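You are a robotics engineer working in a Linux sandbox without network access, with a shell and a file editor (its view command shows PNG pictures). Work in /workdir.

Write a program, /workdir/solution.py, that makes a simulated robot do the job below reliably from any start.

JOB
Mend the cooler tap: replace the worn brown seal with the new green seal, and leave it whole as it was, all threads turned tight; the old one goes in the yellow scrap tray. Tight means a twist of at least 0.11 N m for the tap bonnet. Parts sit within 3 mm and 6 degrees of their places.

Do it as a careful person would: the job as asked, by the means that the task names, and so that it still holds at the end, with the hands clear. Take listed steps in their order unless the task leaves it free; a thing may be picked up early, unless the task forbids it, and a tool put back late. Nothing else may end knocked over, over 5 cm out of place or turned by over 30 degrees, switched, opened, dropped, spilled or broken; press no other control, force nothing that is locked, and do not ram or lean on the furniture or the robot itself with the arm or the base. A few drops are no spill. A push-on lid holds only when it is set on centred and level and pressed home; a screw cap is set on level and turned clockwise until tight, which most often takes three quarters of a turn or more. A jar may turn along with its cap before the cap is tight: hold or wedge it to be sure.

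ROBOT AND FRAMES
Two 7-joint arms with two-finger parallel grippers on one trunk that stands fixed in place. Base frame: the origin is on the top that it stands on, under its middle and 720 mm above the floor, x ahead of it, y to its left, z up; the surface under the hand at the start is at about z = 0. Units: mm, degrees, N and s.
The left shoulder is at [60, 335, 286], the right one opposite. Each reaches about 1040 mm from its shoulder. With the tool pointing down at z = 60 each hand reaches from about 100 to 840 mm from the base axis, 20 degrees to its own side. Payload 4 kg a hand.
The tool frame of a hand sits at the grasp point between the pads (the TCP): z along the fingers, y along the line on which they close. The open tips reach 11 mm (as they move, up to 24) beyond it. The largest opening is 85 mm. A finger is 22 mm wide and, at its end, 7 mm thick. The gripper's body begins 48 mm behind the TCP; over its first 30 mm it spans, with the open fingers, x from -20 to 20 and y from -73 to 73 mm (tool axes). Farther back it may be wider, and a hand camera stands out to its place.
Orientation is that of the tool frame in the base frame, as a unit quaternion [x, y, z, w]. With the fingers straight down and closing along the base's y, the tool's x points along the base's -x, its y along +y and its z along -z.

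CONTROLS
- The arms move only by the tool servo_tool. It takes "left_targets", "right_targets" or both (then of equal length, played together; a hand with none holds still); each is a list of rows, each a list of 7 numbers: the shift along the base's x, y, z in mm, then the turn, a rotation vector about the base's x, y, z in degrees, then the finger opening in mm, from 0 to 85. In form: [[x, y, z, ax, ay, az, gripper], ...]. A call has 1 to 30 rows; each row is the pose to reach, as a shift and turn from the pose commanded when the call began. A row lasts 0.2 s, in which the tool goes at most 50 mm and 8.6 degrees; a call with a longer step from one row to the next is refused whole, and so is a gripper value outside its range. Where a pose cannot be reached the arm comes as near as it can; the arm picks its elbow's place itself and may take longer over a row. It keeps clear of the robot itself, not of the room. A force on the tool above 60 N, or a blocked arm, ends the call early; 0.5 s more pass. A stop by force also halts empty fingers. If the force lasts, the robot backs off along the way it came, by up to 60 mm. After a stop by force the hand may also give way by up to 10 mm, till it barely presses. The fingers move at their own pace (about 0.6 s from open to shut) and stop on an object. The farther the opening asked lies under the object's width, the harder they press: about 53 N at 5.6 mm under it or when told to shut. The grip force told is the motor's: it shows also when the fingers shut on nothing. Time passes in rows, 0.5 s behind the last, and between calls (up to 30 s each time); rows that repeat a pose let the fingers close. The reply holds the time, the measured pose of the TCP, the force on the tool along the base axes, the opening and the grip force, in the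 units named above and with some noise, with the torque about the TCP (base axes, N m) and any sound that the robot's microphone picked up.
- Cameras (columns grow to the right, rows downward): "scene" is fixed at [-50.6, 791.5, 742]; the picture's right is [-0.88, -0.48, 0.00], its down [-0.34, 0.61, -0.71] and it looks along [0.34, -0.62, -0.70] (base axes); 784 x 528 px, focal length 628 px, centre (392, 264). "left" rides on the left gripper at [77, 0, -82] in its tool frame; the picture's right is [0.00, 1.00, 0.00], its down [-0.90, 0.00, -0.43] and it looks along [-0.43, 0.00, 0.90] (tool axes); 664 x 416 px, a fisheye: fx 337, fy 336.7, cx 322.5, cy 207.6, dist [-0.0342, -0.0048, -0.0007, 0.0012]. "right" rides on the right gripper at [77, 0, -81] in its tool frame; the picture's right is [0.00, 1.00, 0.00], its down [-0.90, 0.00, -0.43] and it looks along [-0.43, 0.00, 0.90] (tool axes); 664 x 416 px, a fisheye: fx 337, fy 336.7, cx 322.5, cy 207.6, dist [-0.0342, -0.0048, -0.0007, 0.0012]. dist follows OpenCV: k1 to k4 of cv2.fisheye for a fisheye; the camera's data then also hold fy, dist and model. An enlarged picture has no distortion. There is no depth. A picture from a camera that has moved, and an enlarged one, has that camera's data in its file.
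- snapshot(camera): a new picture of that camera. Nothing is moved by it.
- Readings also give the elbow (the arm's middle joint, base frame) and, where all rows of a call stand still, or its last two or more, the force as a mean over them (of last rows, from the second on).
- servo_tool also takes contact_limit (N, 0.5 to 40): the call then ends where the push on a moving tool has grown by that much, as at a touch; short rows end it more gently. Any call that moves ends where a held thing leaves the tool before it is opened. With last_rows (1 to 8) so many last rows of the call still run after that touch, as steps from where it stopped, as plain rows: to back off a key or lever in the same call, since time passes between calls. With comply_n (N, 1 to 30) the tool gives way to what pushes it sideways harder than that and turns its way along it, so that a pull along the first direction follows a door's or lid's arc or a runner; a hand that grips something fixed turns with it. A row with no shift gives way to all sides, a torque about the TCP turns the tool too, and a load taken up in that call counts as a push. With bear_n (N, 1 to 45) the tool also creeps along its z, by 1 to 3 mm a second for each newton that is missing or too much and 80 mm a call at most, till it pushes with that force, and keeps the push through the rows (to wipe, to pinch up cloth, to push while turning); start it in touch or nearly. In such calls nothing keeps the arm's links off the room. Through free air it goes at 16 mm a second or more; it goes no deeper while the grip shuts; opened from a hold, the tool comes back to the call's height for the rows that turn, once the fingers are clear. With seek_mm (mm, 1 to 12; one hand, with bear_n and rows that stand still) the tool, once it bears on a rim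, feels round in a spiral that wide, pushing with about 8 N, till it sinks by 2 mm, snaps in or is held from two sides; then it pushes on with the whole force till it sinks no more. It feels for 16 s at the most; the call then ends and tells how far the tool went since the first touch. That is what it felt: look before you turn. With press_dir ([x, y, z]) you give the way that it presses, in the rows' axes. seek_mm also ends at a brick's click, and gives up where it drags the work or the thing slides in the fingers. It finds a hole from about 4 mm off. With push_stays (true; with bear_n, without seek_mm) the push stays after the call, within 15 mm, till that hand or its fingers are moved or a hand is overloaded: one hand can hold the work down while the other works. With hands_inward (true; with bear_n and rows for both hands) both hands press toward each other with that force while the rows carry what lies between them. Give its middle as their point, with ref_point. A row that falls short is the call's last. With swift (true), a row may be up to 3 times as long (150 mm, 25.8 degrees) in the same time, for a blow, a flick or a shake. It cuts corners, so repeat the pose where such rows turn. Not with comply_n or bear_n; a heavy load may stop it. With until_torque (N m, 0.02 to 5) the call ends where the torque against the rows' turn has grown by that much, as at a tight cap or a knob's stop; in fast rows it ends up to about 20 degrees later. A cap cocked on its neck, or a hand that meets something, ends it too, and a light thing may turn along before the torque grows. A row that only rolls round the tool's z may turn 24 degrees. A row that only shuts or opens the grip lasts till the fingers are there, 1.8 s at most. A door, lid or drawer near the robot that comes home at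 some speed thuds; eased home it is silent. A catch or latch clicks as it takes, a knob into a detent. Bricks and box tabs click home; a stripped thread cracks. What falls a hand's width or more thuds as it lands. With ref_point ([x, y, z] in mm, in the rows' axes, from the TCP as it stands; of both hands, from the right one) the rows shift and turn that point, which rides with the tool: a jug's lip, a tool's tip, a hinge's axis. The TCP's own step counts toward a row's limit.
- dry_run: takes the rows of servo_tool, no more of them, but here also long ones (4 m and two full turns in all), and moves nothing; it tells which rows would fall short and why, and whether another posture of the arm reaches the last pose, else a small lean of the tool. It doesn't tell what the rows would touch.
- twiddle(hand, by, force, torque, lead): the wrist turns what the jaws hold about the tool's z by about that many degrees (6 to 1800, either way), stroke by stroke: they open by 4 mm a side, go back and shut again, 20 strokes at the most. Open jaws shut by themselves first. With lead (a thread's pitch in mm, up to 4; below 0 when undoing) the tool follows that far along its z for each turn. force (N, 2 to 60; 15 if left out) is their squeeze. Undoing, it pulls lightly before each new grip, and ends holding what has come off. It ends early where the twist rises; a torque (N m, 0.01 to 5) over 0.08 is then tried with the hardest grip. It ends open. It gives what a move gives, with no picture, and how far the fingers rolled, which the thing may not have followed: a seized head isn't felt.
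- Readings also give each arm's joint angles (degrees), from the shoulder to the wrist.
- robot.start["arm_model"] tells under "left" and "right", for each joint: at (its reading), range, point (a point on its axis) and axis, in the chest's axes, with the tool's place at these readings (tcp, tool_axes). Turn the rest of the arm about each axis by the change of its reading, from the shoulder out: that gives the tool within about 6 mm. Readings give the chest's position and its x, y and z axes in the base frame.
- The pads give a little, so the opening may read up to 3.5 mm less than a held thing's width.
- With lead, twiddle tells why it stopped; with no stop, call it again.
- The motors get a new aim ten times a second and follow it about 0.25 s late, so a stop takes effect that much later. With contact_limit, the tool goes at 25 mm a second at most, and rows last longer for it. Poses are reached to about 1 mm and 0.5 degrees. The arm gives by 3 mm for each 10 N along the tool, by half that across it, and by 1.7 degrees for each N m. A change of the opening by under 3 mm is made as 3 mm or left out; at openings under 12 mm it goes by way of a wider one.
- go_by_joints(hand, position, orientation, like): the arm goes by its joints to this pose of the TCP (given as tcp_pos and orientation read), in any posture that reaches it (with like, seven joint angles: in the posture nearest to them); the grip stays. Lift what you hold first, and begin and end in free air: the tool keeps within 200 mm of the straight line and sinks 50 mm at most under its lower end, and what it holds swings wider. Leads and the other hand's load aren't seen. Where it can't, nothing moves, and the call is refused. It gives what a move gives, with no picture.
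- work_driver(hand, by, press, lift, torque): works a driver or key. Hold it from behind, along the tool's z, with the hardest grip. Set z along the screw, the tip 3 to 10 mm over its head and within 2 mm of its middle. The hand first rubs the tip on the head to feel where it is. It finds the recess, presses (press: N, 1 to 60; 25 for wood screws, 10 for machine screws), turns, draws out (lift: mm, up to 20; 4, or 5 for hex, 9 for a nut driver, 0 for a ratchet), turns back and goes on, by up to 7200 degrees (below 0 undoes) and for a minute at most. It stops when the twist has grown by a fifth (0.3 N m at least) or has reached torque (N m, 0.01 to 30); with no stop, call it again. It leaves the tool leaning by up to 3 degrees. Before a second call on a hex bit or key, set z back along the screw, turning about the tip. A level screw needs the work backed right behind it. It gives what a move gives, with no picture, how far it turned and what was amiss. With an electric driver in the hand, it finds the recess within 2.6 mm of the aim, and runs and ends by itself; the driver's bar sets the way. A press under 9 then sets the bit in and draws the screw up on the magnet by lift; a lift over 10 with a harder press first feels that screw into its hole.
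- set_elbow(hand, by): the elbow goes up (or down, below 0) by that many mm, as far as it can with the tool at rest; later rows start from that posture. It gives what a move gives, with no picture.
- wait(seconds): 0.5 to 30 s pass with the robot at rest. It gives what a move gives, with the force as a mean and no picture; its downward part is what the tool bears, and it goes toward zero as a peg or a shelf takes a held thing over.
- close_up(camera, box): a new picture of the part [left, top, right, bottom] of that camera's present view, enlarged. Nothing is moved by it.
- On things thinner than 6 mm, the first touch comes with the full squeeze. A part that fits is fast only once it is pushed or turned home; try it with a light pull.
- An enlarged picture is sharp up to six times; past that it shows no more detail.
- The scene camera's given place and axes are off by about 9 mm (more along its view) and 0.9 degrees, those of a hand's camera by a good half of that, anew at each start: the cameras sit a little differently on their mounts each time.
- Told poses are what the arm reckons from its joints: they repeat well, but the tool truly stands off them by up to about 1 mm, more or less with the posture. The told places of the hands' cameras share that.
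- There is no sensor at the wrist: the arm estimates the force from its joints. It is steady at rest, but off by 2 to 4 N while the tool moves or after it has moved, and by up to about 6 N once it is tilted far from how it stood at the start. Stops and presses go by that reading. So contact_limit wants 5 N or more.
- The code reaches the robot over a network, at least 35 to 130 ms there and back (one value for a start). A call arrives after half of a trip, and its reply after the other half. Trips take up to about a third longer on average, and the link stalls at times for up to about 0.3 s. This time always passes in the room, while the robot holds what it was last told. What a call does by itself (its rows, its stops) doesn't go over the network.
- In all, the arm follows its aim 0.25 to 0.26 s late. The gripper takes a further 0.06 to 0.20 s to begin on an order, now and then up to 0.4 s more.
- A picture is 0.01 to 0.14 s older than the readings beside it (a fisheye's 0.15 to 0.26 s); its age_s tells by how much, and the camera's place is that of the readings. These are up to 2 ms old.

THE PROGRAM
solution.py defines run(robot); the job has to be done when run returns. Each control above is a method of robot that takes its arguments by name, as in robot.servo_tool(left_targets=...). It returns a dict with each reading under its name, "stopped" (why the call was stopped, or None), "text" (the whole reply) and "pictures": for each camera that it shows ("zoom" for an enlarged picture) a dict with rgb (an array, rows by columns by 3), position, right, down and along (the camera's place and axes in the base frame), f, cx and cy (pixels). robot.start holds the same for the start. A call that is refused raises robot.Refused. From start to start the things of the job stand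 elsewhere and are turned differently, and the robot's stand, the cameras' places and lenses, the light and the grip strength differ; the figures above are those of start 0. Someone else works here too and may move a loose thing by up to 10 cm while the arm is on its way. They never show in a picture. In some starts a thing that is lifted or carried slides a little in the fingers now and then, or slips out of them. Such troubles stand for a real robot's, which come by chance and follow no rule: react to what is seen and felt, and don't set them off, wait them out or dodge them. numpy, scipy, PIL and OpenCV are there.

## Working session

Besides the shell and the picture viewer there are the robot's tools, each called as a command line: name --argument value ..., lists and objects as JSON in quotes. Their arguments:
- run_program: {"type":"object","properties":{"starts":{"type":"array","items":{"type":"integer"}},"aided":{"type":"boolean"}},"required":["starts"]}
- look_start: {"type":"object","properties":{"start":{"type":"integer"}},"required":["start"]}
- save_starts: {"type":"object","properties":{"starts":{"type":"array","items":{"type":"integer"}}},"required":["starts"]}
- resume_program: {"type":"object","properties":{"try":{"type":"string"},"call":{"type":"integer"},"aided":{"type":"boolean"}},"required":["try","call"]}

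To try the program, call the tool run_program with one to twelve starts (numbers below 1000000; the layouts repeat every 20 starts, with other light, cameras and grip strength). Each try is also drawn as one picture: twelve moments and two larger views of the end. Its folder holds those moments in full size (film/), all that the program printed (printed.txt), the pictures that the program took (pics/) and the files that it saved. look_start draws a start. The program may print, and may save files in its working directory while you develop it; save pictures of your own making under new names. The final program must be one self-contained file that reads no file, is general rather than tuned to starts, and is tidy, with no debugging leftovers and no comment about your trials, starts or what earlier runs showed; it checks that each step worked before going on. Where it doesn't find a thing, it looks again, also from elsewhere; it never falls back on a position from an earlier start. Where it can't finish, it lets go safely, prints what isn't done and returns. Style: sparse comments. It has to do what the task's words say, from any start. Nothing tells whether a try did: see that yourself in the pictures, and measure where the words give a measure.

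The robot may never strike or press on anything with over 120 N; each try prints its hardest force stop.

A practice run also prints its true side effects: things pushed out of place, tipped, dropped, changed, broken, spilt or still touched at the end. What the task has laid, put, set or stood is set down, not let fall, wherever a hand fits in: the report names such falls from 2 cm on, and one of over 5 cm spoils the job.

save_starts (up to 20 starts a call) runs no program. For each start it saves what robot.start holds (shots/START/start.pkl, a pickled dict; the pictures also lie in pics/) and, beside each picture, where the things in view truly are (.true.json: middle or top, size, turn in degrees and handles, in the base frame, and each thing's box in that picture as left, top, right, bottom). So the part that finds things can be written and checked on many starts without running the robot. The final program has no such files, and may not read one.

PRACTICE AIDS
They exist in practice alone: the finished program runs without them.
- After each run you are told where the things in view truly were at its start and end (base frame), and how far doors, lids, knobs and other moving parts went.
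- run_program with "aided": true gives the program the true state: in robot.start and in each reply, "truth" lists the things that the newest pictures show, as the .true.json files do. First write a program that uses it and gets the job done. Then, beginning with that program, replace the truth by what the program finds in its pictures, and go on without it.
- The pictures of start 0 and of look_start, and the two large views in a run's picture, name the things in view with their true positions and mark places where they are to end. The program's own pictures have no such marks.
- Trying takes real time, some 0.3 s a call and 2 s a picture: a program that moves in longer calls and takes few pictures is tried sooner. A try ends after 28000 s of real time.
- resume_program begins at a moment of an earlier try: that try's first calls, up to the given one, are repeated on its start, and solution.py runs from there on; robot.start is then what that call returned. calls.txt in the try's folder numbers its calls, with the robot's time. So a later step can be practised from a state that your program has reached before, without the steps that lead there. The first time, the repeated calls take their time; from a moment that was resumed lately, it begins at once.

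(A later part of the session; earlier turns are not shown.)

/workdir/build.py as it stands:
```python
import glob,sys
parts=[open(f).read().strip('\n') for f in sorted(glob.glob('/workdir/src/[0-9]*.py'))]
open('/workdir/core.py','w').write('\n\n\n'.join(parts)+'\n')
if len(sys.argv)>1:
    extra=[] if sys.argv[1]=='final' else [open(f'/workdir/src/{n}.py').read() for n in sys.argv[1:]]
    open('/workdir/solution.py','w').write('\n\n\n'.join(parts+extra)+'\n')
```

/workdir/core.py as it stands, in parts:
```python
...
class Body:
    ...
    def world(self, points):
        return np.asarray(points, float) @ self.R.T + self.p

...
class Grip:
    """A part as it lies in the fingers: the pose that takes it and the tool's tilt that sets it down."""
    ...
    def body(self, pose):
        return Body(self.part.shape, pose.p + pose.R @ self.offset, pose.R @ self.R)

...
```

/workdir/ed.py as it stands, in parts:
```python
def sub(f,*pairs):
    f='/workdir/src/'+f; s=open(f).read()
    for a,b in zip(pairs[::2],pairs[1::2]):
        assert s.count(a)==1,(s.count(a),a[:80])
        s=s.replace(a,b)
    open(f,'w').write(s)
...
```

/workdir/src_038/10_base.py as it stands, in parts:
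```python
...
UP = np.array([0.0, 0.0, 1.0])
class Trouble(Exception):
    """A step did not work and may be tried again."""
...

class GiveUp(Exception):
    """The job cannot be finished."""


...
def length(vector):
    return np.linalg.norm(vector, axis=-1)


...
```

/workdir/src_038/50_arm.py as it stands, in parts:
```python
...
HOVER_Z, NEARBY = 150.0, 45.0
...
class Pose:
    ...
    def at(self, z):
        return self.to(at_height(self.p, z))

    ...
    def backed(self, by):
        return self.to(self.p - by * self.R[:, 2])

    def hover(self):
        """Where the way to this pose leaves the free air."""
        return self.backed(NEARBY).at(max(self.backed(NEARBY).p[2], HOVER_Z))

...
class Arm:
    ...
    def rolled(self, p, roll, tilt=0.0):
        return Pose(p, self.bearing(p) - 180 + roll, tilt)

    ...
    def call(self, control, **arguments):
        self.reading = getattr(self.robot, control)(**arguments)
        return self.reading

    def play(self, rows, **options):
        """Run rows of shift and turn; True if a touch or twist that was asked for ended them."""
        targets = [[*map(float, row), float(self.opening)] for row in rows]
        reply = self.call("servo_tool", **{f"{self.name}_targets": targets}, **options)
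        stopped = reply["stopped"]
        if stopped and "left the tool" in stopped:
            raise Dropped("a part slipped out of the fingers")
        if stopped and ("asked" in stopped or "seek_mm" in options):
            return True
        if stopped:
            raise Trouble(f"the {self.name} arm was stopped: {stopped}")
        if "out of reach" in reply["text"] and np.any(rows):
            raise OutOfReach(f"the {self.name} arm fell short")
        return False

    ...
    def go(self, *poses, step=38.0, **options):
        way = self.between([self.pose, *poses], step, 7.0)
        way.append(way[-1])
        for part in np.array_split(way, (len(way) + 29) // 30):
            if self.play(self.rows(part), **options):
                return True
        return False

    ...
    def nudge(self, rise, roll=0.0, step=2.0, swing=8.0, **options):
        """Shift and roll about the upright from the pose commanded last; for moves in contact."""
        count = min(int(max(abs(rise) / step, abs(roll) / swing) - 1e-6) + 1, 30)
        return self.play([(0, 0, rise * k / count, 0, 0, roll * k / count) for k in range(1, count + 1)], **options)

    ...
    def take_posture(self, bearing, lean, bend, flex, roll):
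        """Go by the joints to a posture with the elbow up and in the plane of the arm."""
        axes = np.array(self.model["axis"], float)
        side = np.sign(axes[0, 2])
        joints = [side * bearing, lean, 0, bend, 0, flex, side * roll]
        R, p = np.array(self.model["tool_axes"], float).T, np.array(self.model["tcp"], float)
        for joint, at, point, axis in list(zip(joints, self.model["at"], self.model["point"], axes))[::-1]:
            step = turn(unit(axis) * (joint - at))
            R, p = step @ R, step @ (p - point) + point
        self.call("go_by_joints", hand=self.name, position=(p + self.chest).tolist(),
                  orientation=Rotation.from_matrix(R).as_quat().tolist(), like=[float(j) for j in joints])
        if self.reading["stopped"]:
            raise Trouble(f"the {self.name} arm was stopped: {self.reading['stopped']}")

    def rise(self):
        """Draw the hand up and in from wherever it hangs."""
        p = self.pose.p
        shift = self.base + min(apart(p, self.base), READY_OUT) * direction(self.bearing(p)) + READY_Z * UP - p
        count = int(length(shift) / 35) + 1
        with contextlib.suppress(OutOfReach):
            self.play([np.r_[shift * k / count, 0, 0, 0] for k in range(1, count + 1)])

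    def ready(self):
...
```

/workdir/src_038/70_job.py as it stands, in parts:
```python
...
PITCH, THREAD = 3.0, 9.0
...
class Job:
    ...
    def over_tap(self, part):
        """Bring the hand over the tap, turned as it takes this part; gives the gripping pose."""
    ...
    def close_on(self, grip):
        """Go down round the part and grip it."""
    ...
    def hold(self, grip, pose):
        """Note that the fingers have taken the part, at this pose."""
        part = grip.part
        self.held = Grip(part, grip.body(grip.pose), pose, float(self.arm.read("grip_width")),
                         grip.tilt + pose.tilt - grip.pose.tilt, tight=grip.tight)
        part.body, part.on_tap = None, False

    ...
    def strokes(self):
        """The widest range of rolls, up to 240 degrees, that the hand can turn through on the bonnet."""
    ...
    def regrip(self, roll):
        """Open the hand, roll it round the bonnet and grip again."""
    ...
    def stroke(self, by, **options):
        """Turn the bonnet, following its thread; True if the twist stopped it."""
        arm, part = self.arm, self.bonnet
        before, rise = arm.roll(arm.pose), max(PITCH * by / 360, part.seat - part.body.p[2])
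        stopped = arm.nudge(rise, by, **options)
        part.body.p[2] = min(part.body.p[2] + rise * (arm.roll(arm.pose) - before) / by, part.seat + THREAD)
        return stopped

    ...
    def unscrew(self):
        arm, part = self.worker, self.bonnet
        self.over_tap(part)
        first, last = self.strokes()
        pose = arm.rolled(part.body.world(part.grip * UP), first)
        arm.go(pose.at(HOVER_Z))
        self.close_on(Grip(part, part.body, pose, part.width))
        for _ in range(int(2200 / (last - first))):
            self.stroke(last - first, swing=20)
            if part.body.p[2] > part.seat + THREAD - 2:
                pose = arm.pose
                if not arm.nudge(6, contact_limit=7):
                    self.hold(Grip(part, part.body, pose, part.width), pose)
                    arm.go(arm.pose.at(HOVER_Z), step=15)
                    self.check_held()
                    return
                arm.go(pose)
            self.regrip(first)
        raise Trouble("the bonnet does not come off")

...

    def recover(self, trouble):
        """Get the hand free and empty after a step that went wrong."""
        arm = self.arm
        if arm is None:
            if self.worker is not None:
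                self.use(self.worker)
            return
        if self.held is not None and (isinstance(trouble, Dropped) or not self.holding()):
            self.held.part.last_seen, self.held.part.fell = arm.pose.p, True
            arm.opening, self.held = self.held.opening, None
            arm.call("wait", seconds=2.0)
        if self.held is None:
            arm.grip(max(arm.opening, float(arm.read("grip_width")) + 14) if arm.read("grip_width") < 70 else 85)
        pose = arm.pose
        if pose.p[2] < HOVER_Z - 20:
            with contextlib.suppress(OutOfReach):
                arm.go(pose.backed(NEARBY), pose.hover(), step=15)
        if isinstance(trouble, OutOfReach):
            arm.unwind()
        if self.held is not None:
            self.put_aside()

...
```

run_program --starts '[7,27,47,67,87,107,2,22,42,3,11,12]' --aided true

```text
start 7: the program ran to its end; ended at 107 s after 74 calls; force stops 0; side effects: ct paddle is still touched; picture: runs/042_start7/film.png
truly, at the start (base frame, mm): new green seal middle [391.0, -167.0, 31.0], turned -125.0 degrees; tap bonnet middle [238.0, -350.0, 69.0], turned -90.0 degrees; blue tap paddle middle [217.0, -350.0, 97.0], turned -90.0 degrees; yellow scrap tray inside top [258.0, -570.0, 4.0], turned -90.0 degrees; thing middle [606.0, 172.0, 43.0], turned -180.0 degrees; thing middle [428.0, 171.0, 42.0], turned 180.0 degrees; cooler tap leaflet middle [529.0, -280.0, 133.0], turned -91.0 degrees; yellow scrap tray middle [258.0, -570.0, 13.0], turned -90.0 degrees
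truly, at the end (base frame, mm): new green seal middle [391.0, -167.0, 31.0], turned -125.0 degrees; tap bonnet middle [238.0, -350.0, 69.0], turned -90.0 degrees; blue tap paddle middle [217.0, -350.0, 112.0], turned -90.0 degrees; yellow scrap tray inside top [258.0, -570.0, 4.0], turned -90.0 degrees; yellow scrap tray middle [258.0, -570.0, 13.0], turned -90.0 degrees; cooler tap leaflet middle [529.0, -280.0, 133.0], turned -91.0 degrees

start 27: the program ran to its end; ended at 93 s after 58 calls; force stops 0; side effects: ct paddle is still touched; picture: runs/042_start27/film.png
truly, at the start (base frame, mm): new green seal middle [391.0, -167.0, 31.0], turned -125.0 degrees; tap bonnet middle [238.0, -350.0, 69.0], turned -90.0 degrees; blue tap paddle middle [217.0, -350.0, 97.0], turned -90.0 degrees; yellow scrap tray inside top [258.0, -570.0, 4.0], turned -90.0 degrees; cooler tap leaflet middle [529.0, -280.0, 133.0], turned -91.0 degrees; thing middle [606.0, 172.0, 43.0], turned 180.0 degrees; thing middle [428.0, 171.0, 42.0], turned 180.0 degrees; yellow scrap tray middle [258.0, -570.0, 13.0], turned -90.0 degrees; thing middle [429.0, -871.0, 43.0], turned 180.0 degrees
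truly, at the end (base frame, mm): new green seal middle [391.0, -167.0, 31.0], turned -125.0 degrees; tap bonnet middle [238.0, -350.0, 69.0], turned -90.0 degrees; blue tap paddle middle [217.0, -350.0, 103.0], turned -90.0 degrees; yellow scrap tray inside top [258.0, -570.0, 4.0], turned -90.0 degrees; yellow scrap tray middle [258.0, -570.0, 13.0], turned -90.0 degrees; cooler tap leaflet middle [529.0, -280.0, 133.0], turned -91.0 degrees

start 47: the program ran to its end; ended at 106 s after 73 calls; force stops 0; side effects: ct paddle is still touched; picture: runs/042_start47/film.png
truly, at the start (base frame, mm): new green seal middle [391.0, -167.0, 31.0], turned -125.0 degrees; tap bonnet middle [238.0, -350.0, 69.0], turned -90.0 degrees; blue tap paddle middle [217.0, -350.0, 97.0], turned -90.0 degrees; yellow scrap tray inside top [258.0, -570.0, 4.0], turned -90.0 degrees; cooler tap leaflet middle [529.0, -280.0, 133.0], turned -91.0 degrees; yellow scrap tray middle [258.0, -570.0, 13.0], turned -90.0 degrees; thing middle [428.0, 171.0, 42.0], turned 180.0 degrees
truly, at the end (base frame, mm): new green seal middle [391.0, -167.0, 31.0], turned -125.0 degrees; tap bonnet middle [238.0, -350.0, 69.0], turned -90.0 degrees; blue tap paddle middle [217.0, -350.0, 107.0], turned -90.0 degrees; yellow scrap tray inside top [258.0, -570.0, 4.0], turned -90.0 degrees; yellow scrap tray middle [258.0, -570.0, 13.0], turned -90.0 degrees; cooler tap leaflet middle [529.0, -280.0, 133.0], turned -91.0 degrees

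start 67: the program ran to its end; ended at 106 s after 74 calls; force stops 0; side effects: ct paddle is still touched; picture: runs/042_start67/film.png
truly, at the start (base frame, mm): new green seal middle [391.0, -167.0, 31.0], turned -125.0 degrees; tap bonnet middle [238.0, -350.0, 69.0], turned -90.0 degrees; blue tap paddle middle [217.0, -350.0, 97.0], turned -90.0 degrees; yellow scrap tray inside top [258.0, -570.0, 4.0], turned -90.0 degrees; cooler tap leaflet middle [529.0, -280.0, 133.0], turned -91.0 degrees; yellow scrap tray middle [258.0, -570.0, 13.0], turned -90.0 degrees; thing middle [428.0, 171.0, 42.0], turned 180.0 degrees; thing middle [606.0, 172.0, 43.0], turned 180.0 degrees
truly, at the end (base frame, mm): new green seal middle [391.0, -167.0, 31.0], turned -125.0 degrees; tap bonnet middle [238.0, -350.0, 69.0], turned -90.0 degrees; blue tap paddle middle [217.0, -351.0, 113.0], turned -90.0 degrees; yellow scrap tray inside top [258.0, -570.0, 4.0], turned -90.0 degrees; yellow scrap tray middle [258.0, -570.0, 13.0], turned -90.0 degrees; cooler tap leaflet middle [529.0, -280.0, 133.0], turned -91.0 degrees

start 87: the program ran to its end; ended at 93 s after 61 calls; force stops 0; side effects: ct paddle is still touched; picture: runs/042_start87/film.png
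truly, at the start (base frame, mm): new green seal middle [391.0, -167.0, 31.0], turned -125.0 degrees; tap bonnet middle [238.0, -350.0, 69.0], turned -90.0 degrees; blue tap paddle middle [217.0, -350.0, 97.0], turned -90.0 degrees; yellow scrap tray inside top [258.0, -570.0, 4.0], turned -90.0 degrees; cooler tap leaflet middle [529.0, -280.0, 133.0], turned -91.0 degrees; yellow scrap tray middle [258.0, -570.0, 13.0], turned -90.0 degrees; thing middle [428.0, 171.0, 42.0], turned 180.0 degrees
truly, at the end (base frame, mm): new green seal middle [391.0, -167.0, 31.0], turned -125.0 degrees; tap bonnet middle [238.0, -350.0, 69.0], turned -90.0 degrees; blue tap paddle middle [218.0, -351.0, 104.0], turned -90.0 degrees; yellow scrap tray inside top [258.0, -570.0, 4.0], turned -90.0 degrees; yellow scrap tray middle [258.0, -570.0, 13.0], turned -90.0 degrees; cooler tap leaflet middle [529.0, -280.0, 133.0], turned -91.0 degrees

start 107: the program ran to its end; ended at 116 s after 76 calls; force stops 0; side effects: ct paddle is still touched; picture: runs/042_start107/film.png
truly, at the start (base frame, mm): new green seal middle [391.0, -167.0, 31.0], turned -125.0 degrees; tap bonnet middle [238.0, -350.0, 69.0], turned -90.0 degrees; blue tap paddle middle [217.0, -350.0, 97.0], turned -90.0 degrees; yellow scrap tray inside top [258.0, -570.0, 4.0], turned -90.0 degrees; yellow scrap tray middle [258.0, -570.0, 13.0], turned -90.0 degrees; cooler tap leaflet middle [529.0, -280.0, 133.0], turned -91.0 degrees; thing middle [428.0, 171.0, 42.0], turned 180.0 degrees; thing middle [606.0, 172.0, 43.0], turned 180.0 degrees
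truly, at the end (base frame, mm): new green seal middle [391.0, -167.0, 31.0], turned -125.0 degrees; tap bonnet middle [238.0, -350.0, 69.0], turned -90.0 degrees; blue tap paddle middle [216.0, -350.0, 108.0], turned -90.0 degrees; yellow scrap tray inside top [258.0, -570.0, 4.0], turned -90.0 degrees; yellow scrap tray middle [258.0, -570.0, 13.0], turned -90.0 degrees; cooler tap leaflet middle [529.0, -280.0, 133.0], turned -91.0 degrees

start 2: the program ran to its end; ended at 88 s after 57 calls; force stops 0; side effects: ct paddle is still touched; picture: runs/042_start2/film.png
truly, at the start (base frame, mm): new green seal middle [444.0, -33.0, 31.0], turned -104.0 degrees; tap bonnet middle [350.0, -62.0, 69.0], turned 0.0 degrees; blue tap paddle middle [350.0, -83.0, 97.0], turned 0.0 degrees; yellow scrap tray inside top [570.0, -42.0, 4.0], turned 0.0 degrees; cooler tap leaflet middle [401.0, 229.0, 133.0], turned 16.0 degrees; yellow scrap tray middle [570.0, -42.0, 13.0], turned 0.0 degrees
truly, at the end (base frame, mm): new green seal middle [444.0, -33.0, 31.0], turned -104.0 degrees; tap bonnet middle [350.0, -62.0, 69.0], turned 0.0 degrees; blue tap paddle middle [350.0, -83.0, 101.0], turned 0.0 degrees; yellow scrap tray inside top [570.0, -42.0, 4.0], turned 0.0 degrees; yellow scrap tray middle [570.0, -42.0, 13.0], turned 0.0 degrees; cooler tap leaflet middle [401.0, 229.0, 133.0], turned 16.0 degrees

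start 22: the program ran to its end; ended at 94 s after 63 calls; force stops 0; side effects: ct paddle is still touched; picture: runs/042_start22/film.png
truly, at the start (base frame, mm): new green seal middle [444.0, -33.0, 31.0], turned -104.0 degrees; tap bonnet middle [350.0, -62.0, 69.0], turned 0.0 degrees; blue tap paddle middle [350.0, -83.0, 97.0], turned 0.0 degrees; yellow scrap tray inside top [570.0, -42.0, 4.0], turned 0.0 degrees; cooler tap leaflet middle [401.0, 229.0, 133.0], turned 16.0 degrees; yellow scrap tray middle [570.0, -42.0, 13.0], turned 0.0 degrees
truly, at the end (base frame, mm): new green seal middle [444.0, -33.0, 31.0], turned -104.0 degrees; tap bonnet middle [350.0, -62.0, 69.0], turned 0.0 degrees; blue tap paddle middle [351.0, -83.0, 104.0], turned 0.0 degrees; yellow scrap tray inside top [570.0, -42.0, 4.0], turned 0.0 degrees; yellow scrap tray middle [570.0, -42.0, 13.0], turned 0.0 degrees; cooler tap leaflet middle [401.0, 229.0, 133.0], turned 16.0 degrees

start 42: the program ran to its end; ended at 92 s after 62 calls; force stops 0; side effects: ct paddle is still touched; picture: runs/042_start42/film.png
truly, at the start (base frame, mm): new green seal middle [444.0, -33.0, 31.0], turned -104.0 degrees; tap bonnet middle [350.0, -62.0, 69.0], turned 0.0 degrees; blue tap paddle middle [350.0, -83.0, 97.0], turned 0.0 degrees; yellow scrap tray inside top [570.0, -42.0, 4.0], turned 0.0 degrees; cooler tap leaflet middle [401.0, 229.0, 133.0], turned 16.0 degrees; yellow scrap tray middle [570.0, -42.0, 13.0], turned 0.0 degrees; thing middle [871.0, 129.0, 43.0], turned -90.0 degrees
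truly, at the end (base frame, mm): new green seal middle [444.0, -33.0, 31.0], turned -104.0 degrees; tap bonnet middle [350.0, -62.0, 69.0], turned 0.0 degrees; blue tap paddle middle [350.0, -83.0, 104.0], turned 0.0 degrees; yellow scrap tray inside top [570.0, -42.0, 4.0], turned 0.0 degrees; yellow scrap tray middle [570.0, -42.0, 13.0], turned 0.0 degrees; cooler tap leaflet middle [401.0, 229.0, 133.0], turned 16.0 degrees

start 3: the program ran to its end; ended at 95 s after 61 calls; force stops 0; side effects: ct paddle is still touched; picture: runs/042_start3/film.png
truly, at the start (base frame, mm): new green seal middle [175.0, 21.0, 31.0], turned 116.0 degrees; tap bonnet middle [350.0, -62.0, 69.0], turned 0.0 degrees; blue tap paddle middle [350.0, -83.0, 97.0], turned 0.0 degrees; yellow scrap tray inside top [570.0, -42.0, 4.0], turned 0.0 degrees; cooler tap leaflet middle [433.0, 213.0, 133.0], turned -15.0 degrees; yellow scrap tray middle [570.0, -42.0, 13.0], turned 0.0 degrees
truly, at the end (base frame, mm): new green seal middle [175.0, 21.0, 31.0], turned 116.0 degrees; tap bonnet middle [350.0, -62.0, 69.0], turned 0.0 degrees; blue tap paddle middle [350.0, -83.0, 102.0], turned 0.0 degrees; yellow scrap tray inside top [570.0, -42.0, 4.0], turned 0.0 degrees; yellow scrap tray middle [570.0, -42.0, 13.0], turned 0.0 degrees; cooler tap leaflet middle [433.0, 213.0, 133.0], turned -15.0 degrees

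start 11: the program ran to its end; ended at 92 s after 59 calls; force stops 0; side effects: ct paddle is still touched; picture: runs/042_start11/film.png
truly, at the start (base frame, mm): new green seal middle [165.0, -83.0, 31.0], turned 141.0 degrees; tap bonnet middle [350.0, -62.0, 69.0], turned 0.0 degrees; blue tap paddle middle [350.0, -83.0, 97.0], turned 0.0 degrees; yellow scrap tray inside top [570.0, -42.0, 4.0], turned 0.0 degrees; cooler tap leaflet middle [337.0, 202.0, 133.0], turned 2.0 degrees; yellow scrap tray middle [570.0, -42.0, 13.0], turned 0.0 degrees
truly, at the end (base frame, mm): new green seal middle [165.0, -83.0, 31.0], turned 141.0 degrees; tap bonnet middle [350.0, -62.0, 69.0], turned 0.0 degrees; blue tap paddle middle [350.0, -83.0, 101.0], turned 0.0 degrees; yellow scrap tray inside top [570.0, -42.0, 4.0], turned 0.0 degrees; yellow scrap tray middle [570.0, -42.0, 13.0], turned 0.0 degrees; cooler tap leaflet middle [337.0, 202.0, 133.0], turned 2.0 degrees

start 12: the program ran to its end; ended at 99 s after 65 calls; force stops 0; side effects: ct paddle is still touched; picture: runs/042_start12/film.png
truly, at the start (base frame, mm): new green seal middle [358.0, -167.0, 31.0], turned -79.0 degrees; tap bonnet middle [350.0, -62.0, 69.0], turned 0.0 degrees; blue tap paddle middle [350.0, -83.0, 97.0], turned 0.0 degrees; yellow scrap tray inside top [570.0, -42.0, 4.0], turned 0.0 degrees; cooler tap leaflet middle [450.0, 174.0, 133.0], turned 11.0 degrees; yellow scrap tray middle [570.0, -42.0, 13.0], turned 0.0 degrees; thing middle [871.0, 129.0, 43.0], turned -90.0 degrees
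truly, at the end (base frame, mm): new green seal middle [358.0, -167.0, 31.0], turned -79.0 degrees; tap bonnet middle [350.0, -62.0, 69.0], turned 0.0 degrees; blue tap paddle middle [352.0, -83.0, 104.0], turned 0.0 degrees; yellow scrap tray inside top [570.0, -42.0, 4.0], turned 0.0 degrees; yellow scrap tray middle [570.0, -42.0, 13.0], turned 0.0 degrees; cooler tap leaflet middle [450.0, 174.0, 133.0], turned 11.0 degrees
```

```bash
cd /workdir && python3 build.py final; grep -H PULL runs/042_*/printed.txt | cut -c1-220; grep "/run " runs/042_start7/trace.txt | sed -E 's/\| pad.*//' | tail -30 | cut -c1-170
```

```text
runs/042_start107/printed.txt:[  116 #76] PULL left [ 237.8 -350.4    0. ] max 9.3 steps 23 [9.0, 9.0, 9.3, 9.3, 9.3, 9.2] pop
runs/042_start11/printed.txt:[   92 #59] PULL right [349.8 -62.    0. ] max 13.5 steps 9 [6.7, 6.9, 10.0, 10.1, 13.2, 13.5] pop
runs/042_start12/printed.txt:[   99 #65] PULL right [351.3 -62.9   0. ] max 12.4 steps 13 [7.8, 7.8, 10.1, 10.1, 12.4, 12.4] pop
runs/042_start2/printed.txt:[   88 #57] PULL right [350.6 -62.    0. ] max 10.8 steps 9 [3.9, 3.9, 7.4, 7.4, 10.8, 10.8] pop
runs/042_start22/printed.txt:[   94 #63] PULL right [351.2 -62.    0. ] max 18.4 steps 13 [13.5, 13.6, 15.9, 16.0, 18.4, 18.3] pop
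runs/042_start27/printed.txt:[   93 #58] PULL left [ 237.2 -350.     0. ] max 8.6 steps 13 [8.1, 7.9, 8.3, 8.4, 8.6, 8.4] pop
runs/042_start3/printed.txt:[   94 #61] PULL right [349.3 -63.4   0. ] max 16.1 steps 11 [10.1, 10.3, 13.5, 13.6, 16.0, 16.1] pop
runs/042_start42/printed.txt:[   92 #62] PULL right [349.7 -61.7   0. ] max 18.5 steps 13 [13.5, 13.6, 16.0, 15.9, 18.5, 18.3] pop
runs/042_start47/printed.txt:[  106 #73] PULL left [ 237.8 -350.     0. ] max 9.3 steps 21 [8.9, 8.8, 9.0, 9.0, 9.3, 9.0] pop
runs/042_start67/printed.txt:[  106 #74] PULL left [ 237.7 -350.7    0. ] max 10.7 steps 25 [10.1, 10.2, 10.2, 10.2, 10.3, 10.7] pop
runs/042_start7/printed.txt:[  107 #74] PULL left [ 238.5 -350.2    0. ] max 9.4 steps 25 [8.6, 9.0, 9.2, 9.1, 9.4, 9.3] pop
runs/042_start87/printed.txt:[   93 #61] PULL left [ 236.9 -350.8    0. ] max 9.6 steps 13 [6.3, 6.4, 9.3, 9.2, 9.6, 9.5] pop
```

```bash
cd /workdir && cat > /tmp/e1.py <<'E'
from ed import *
sub('10_base.py','''class GiveUp(Exception):''','''class Blocked(Trouble):
    """Something held the arm back."""


class GiveUp(Exception):''')
sub('50_arm.py','''            raise Trouble(f"the {self.name} arm was stopped: {stopped}")''','''            raise Blocked(f"the {self.name} arm was stopped: {stopped}")''',
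'''            raise Trouble(f"the {self.name} arm was stopped: {self.reading['stopped']}")''','''            raise Blocked(f"the {self.name} arm was stopped: {self.reading['stopped']}")''')
sub('70_job.py','''            if part.body.p[2] > part.seat + THREAD - 2:
                pose = arm.pose
                if not arm.nudge(6, contact_limit=7):
''','''            if part.body.p[2] > part.seat + THREAD - 0.5:
                pose = arm.pose
                arm.nudge(6, contact_limit=7)
                if arm.pose.p[2] > pose.p[2] + 3:
''',
'''            self.held.part.last_seen, self.held.part.fell = arm.pose.p, True
            arm.opening, self.held = self.held.opening, None
            arm.call("wait", seconds=2.0)
''','''            self.abandon()
            arm.call("wait", seconds=2.0)
''',
'''            with contextlib.suppress(OutOfReach):
                arm.go(pose.backed(NEARBY), pose.hover(), step=15)
''','''            with contextlib.suppress(OutOfReach, Blocked):
                arm.go(pose.backed(NEARBY), pose.hover(), step=5, contact_limit=30)
            if self.held is not None and length(arm.pose.p - pose.p) < 10:
                self.abandon()
                raise Trouble("the gripped part is fast in its place")
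''',
'''    def recover(self, trouble):''','''    def abandon(self):
        """Count the held part as lost, here."""
        self.held.part.last_seen, self.held.part.fell = self.arm.pose.p, True
        self.arm.opening, self.held = self.held.opening, None

    def recover(self, trouble):''')
E
PYTHONPATH=. python3 /tmp/e1.py && cat > src/stuck.py <<'E'
# makes the first unscrewing believe too early that the bonnet is free
_unscrew = Job.unscrew
def _early(s):
    Job.unscrew = _unscrew
    arm, part = s.worker, s.bonnet
    s.over_tap(part); first, last = s.strokes(); pose = arm.rolled(part.body.world(part.grip * UP), first)
    arm.go(pose.at(HOVER_Z)); s.close_on(Grip(part, part.body, pose, part.width))
    for k in range(3):
        if k: s.regrip(first)
        s.stroke(last - first, swing=20)
    s.hold(Grip(part, part.body, arm.pose, part.width), arm.pose)
    raise Trouble('PROVOKED: held while still on the thread')
Job.unscrew = _early
E
python3 build.py dev stuck
```

```text
(no output)
```

run_program --starts '[287,307,2,4]' --aided true

```text
start 287: the program ran to its end; ended at 725 s after 412 calls; force stops 0; side effects: none; picture: runs/043_start287/film.png
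truly, at the start (base frame, mm): new green seal middle [391.0, -167.0, 31.0], turned -125.0 degrees; tap bonnet middle [238.0, -350.0, 69.0], turned -90.0 degrees; blue tap paddle middle [217.0, -350.0, 97.0], turned -90.0 degrees; yellow scrap tray inside top [258.0, -570.0, 4.0], turned -90.0 degrees; yellow scrap tray middle [258.0, -570.0, 13.0], turned -90.0 degrees; cooler tap leaflet middle [529.0, -280.0, 133.0], turned -91.0 degrees; thing middle [429.0, -871.0, 43.0], turned 180.0 degrees; thing middle [428.0, 171.0, 42.0], turned 180.0 degrees; thing middle [605.0, -869.0, 44.0], turned 180.0 degrees; thing middle [606.0, 172.0, 43.0], turned 180.0 degrees
truly, at the end (base frame, mm): tap bonnet middle [238.0, -350.0, 69.0], turned -3.0 degrees; blue tap paddle middle [217.0, -350.0, 97.0], turned -90.0 degrees; worn brown seal middle [257.0, -572.0, 35.0], turned 132.0 degrees; yellow scrap tray inside top [258.0, -570.0, 4.0], turned -90.0 degrees; thing middle [428.0, 171.0, 42.0], turned 180.0 degrees

start 307: the program ran to its end; ended at 683 s after 413 calls; force stops 0; side effects: none; picture: runs/043_start307/film.png
truly, at the start (base frame, mm): new green seal middle [391.0, -167.0, 31.0], turned -125.0 degrees; tap bonnet middle [238.0, -350.0, 69.0], turned -90.0 degrees; blue tap paddle middle [217.0, -350.0, 97.0], turned -90.0 degrees; yellow scrap tray inside top [258.0, -570.0, 4.0], turned -90.0 degrees; cooler tap leaflet middle [529.0, -280.0, 133.0], turned -91.0 degrees; thing middle [428.0, 171.0, 42.0], turned 180.0 degrees; yellow scrap tray middle [258.0, -570.0, 13.0], turned -90.0 degrees; thing middle [606.0, 172.0, 43.0], turned -180.0 degrees
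truly, at the end (base frame, mm): tap bonnet middle [238.0, -350.0, 69.0], turned -8.0 degrees; blue tap paddle middle [217.0, -350.0, 97.0], turned -91.0 degrees; worn brown seal middle [259.0, -571.0, 35.0], turned -177.0 degrees; yellow scrap tray inside top [258.0, -570.0, 4.0], turned -90.0 degrees; thing middle [428.0, 171.0, 42.0], turned 180.0 degrees

start 2: the program ran to its end; ended at 553 s after 339 calls; force stops 0; side effects: none; picture: runs/043_start2/film.png
truly, at the start (base frame, mm): new green seal middle [444.0, -33.0, 31.0], turned -104.0 degrees; tap bonnet middle [350.0, -62.0, 69.0], turned 0.0 degrees; blue tap paddle middle [350.0, -83.0, 97.0], turned 0.0 degrees; yellow scrap tray inside top [570.0, -42.0, 4.0], turned 0.0 degrees; cooler tap leaflet middle [401.0, 229.0, 133.0], turned 16.0 degrees; yellow scrap tray middle [570.0, -42.0, 13.0], turned 0.0 degrees
truly, at the end (base frame, mm): new green seal middle [351.0, -62.0, 71.0], turned -105.0 degrees; tap bonnet middle [350.0, -62.0, 69.0], turned 90.0 degrees; blue tap paddle middle [349.0, -83.0, 97.0], turned -2.0 degrees; worn brown seal middle [571.0, -44.0, 35.0], turned -15.0 degrees; yellow scrap tray inside top [570.0, -42.0, 4.0], turned 0.0 degrees

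start 4: the program ran to its end; ended at 661 s after 392 calls; force stops 0; side effects: none; picture: runs/043_start4/film.png
truly, at the start (base frame, mm): new green seal middle [162.0, 453.0, 31.0], turned 162.0 degrees; tap bonnet middle [238.0, 300.0, 69.0], turned -90.0 degrees; blue tap paddle middle [217.0, 300.0, 97.0], turned -90.0 degrees; yellow scrap tray inside top [258.0, 80.0, 4.0], turned -90.0 degrees; cooler tap leaflet middle [436.0, 397.0, 133.0], turned -94.0 degrees; thing middle [428.0, 821.0, 42.0], turned 180.0 degrees; yellow scrap tray middle [258.0, 80.0, 13.0], turned -90.0 degrees; thing middle [606.0, 822.0, 43.0], turned 180.0 degrees; thing middle [429.0, -221.0, 43.0], turned 180.0 degrees
truly, at the end (base frame, mm): new green seal middle [239.0, 300.0, 71.0], turned 62.0 degrees; tap bonnet middle [238.0, 300.0, 69.0], turned -5.0 degrees; blue tap paddle middle [217.0, 300.0, 97.0], turned -91.0 degrees; worn brown seal middle [259.0, 81.0, 35.0], turned -108.0 degrees; yellow scrap tray inside top [258.0, 80.0, 4.0], turned -90.0 degrees; yellow scrap tray middle [258.0, 80.0, 13.0], turned -90.0 degrees
```

```bash
cd /workdir && python3 build.py final; for d in runs/043_*; do echo "== $d"; grep -A9 "PROVOKED" $d/printed.txt | cut -c1-210; grep -E "withstands|Stopped|trying" $d/printed.txt | cut -c1-120; done
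```

```text
== runs/043_start2
PROVOKED: held while still on the thread; trying again
[  143 #87] servo_tool {'contact_limit': 30} right [349.6, -62.0, 88.3] F [-1.7, 0.4, -0.3] Tz 0.11 w 38.1 [  1  51 -67 113  56  58  68] stopped in row 4 (right hand): TOUCH  
the gripped part is fast in its place; trying again
[  159 #98] fit on_axis BONNET 1 6 p [350.5 -62.   58.5] yaw -90.4 tilt 0 score 0.5 err [0.5 0.  0.5] 0.0 0 cpu 0.2 log 6
[  159 #98] search -> None right [350.6 -62.1 149.8] 2 0  | tap bonnet [350.0, -62.0, 75.0] tilt 0 yaw 0.0
[  159 #98] strokes -> (-120.0, 120.0) right [350.6 -62.1 149.8] 2 0  | 
[  200 #116] servo_tool {'contact_limit': 7} right [439.2, -199.5, 31.0] F [-0.7, -0.4, 1.9] Tz 0.0 w 38.1 [ 13  38  -8 115  10  28  78] stopped in row 13 (right hand): TOUCH  
[  203 #118] set_down -> True right [ 438.9 -199.   150.5] 86 0  | tap bonnet [439.0, -201.0, 17.0] tilt 0 yaw 62.0
done: unscrew the bonnet
[  208 #123] fit measure_axis RIM 1 1 p [350.1 -62.4   0. ] yaw -90.4 tilt 0 score 0.38 err [  1.1  -0.4 -11. ] 0.0 0 cpu 0.2 log 7
PROVOKED: held while still on the thread; trying again
the gripped part is fast in its place; trying again
the bonnet withstands 0.34 N m
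== runs/043_start287
PROVOKED: held while still on the thread; trying again
[  175 #98] servo_tool {'contact_limit': 30} left [238.3, -349.5, 88.5] F [0.7, -2.2, 1.5] Tz 0.06 w 38.4 [  82   72   35   24  -32   90 -124] stopped in row 17 (left hand): the arm was blocked  
the gripped part is fast in its place; trying again
[  190 #108] fit on_axis BONNET 1 6 p [ 236.9 -350.1   58.4] yaw 179.8 tilt 0 score 0.45 err [-1.1 -0.1  0.4] -87.0 0 cpu 0.2 log 7
[  190 #108] search -> None left [ 236.6 -350.6  150. ] 1 0  | tap bonnet [238.0, -350.0, 75.0] tilt 0 yaw -87.0
[  196 #113] strokes -> (-110.0, 130.0) left [ 236.9 -350.   149.8] 0 0  | 
[  240 #131] servo_tool {'contact_limit': 7} left [261.4, -100.4, 30.8] F [1.4, -0.7, 2.6] Tz 0.08 w 38.1 [ 83  45  28 101 -30  41 -69] stopped in row 13 (left hand): TOUCH  
[  244 #133] set_down -> True left [260.  -99.6 150.6] 95 0  | tap bonnet [261.0, -101.0, 17.0] tilt 0 yaw 13.0
done: unscrew the bonnet
[  250 #138] fit measure_axis RIM 1 1 p [ 236.9 -349.9    0. ] yaw 179.8 tilt 0 score 0.4 err [ -1.1  -0.9 -11. ] -91.0 0 cpu 0.1 log 8
PROVOKED: held while still on the thread; trying again
the gripped part is fast in its place; trying again
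the bonnet withstands 0.51 N m
== runs/043_start307
PROVOKED: held while still on the thread; trying again
[  155 #89] servo_tool {'contact_limit': 30} left [238.4, -349.9, 88.4] F [0.2, -2.7, -0.4] Tz 0.23 w 38.8 [  84   72   45   27  -42   89 -120] stopped in row 10 (left hand): TOUCH  
the gripped part is fast in its place; trying again
[  170 #100] fit on_axis BONNET 1 6 p [ 237.8 -349.8   58.2] yaw -179.8 tilt 0 score 0.44 err [-0.2  0.2  0.2] -89.0 0 cpu 0.2 log 6
[  170 #100] search -> None left [ 237.5 -349.7  150.1] 0 0  | tap bonnet [238.0, -350.0, 75.0] tilt 0 yaw -89.0
[  176 #105] strokes -> (-110.0, 130.0) left [ 237.9 -349.7  149.7] 1 1  | 
[  218 #123] servo_tool {'contact_limit': 7} left [260.6, -100.2, 30.7] F [-0.5, -1.7, 1.0] Tz 0.19 w 38.8 [ 83  46  28 101 -31  41 -68] stopped in row 13 (left hand): TOUCH  
[  221 #125] set_down -> True left [260.5 -99.6 149.9] 95 0  | tap bonnet [260.0, -101.0, 17.0] tilt 0 yaw 7.0
done: unscrew the bonnet
[  230 #133] fit measure_axis RIM 1 1 p [ 237.8 -349.4    0. ] yaw -179.8 tilt 0 score 0.4 err [ -0.2  -0.4 -11. ] -89.0 0 cpu 0.2 log 7
PROVOKED: held while still on the thread; trying again
the gripped part is fast in its place; trying again
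the bonnet withstands 1.08 N m
== runs/043_start4
PROVOKED: held while still on the thread; trying again
[  165 #100] servo_tool {'contact_limit': 30} right [238.0, 299.9, 88.9] F [-0.4, 1.5, -0.6] Tz -0.01 w 38.9 [ 58  67 -50  50  45  79  90] stopped in row 9 (right hand): TOUCH  
the gripped part is fast in its place; trying again
[  178 #108] fit on_axis BONNET 1 6 p [239.2 299.9  58.4] yaw -179.6 tilt 0 score 0.46 err [ 1.2 -0.1  0.4] -90.0 0 cpu 0.2 log 6
[  178 #108] search -> None right [239.  300.  149.5] 1 0  | tap bonnet [238.0, 300.0, 75.0] tilt 0 yaw -90.0
[  178 #108] strokes -> (-130.0, 110.0) right [239.  300.  149.5] 1 0  | 
[  219 #126] servo_tool {'contact_limit': 7} right [379.5, -39.1, 30.0] F [1.3, -2.6, 2.4] Tz -0.03 w 38.9 [ 42  40   0 109  -1  31  94] stopped in row 13 (right hand): TOUCH  
[  223 #128] set_down -> True right [380.4 -39.1 150.2] 93 0  | tap bonnet [380.0, -39.0, 17.0] tilt 0 yaw -19.0
done: unscrew the bonnet
[  232 #136] fit measure_axis RIM 1 1 p [239.1 299.3   0. ] yaw -179.6 tilt 0 score 0.35 err [  1.1  -0.7 -11. ] -90.0 0 cpu 0.1 log 7
the place for the paddle is not free; trying again
PROVOKED: held while still on the thread; trying again
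the gripped part is fast in its place; trying again
the bonnet withstands 0.56 N m
```

```bash
cd /workdir && python3 build.py final && awk 'length>120' solution.py | wc -l && cp -r src src_044 && cp solution.py final_044.py
```

```text
0
```

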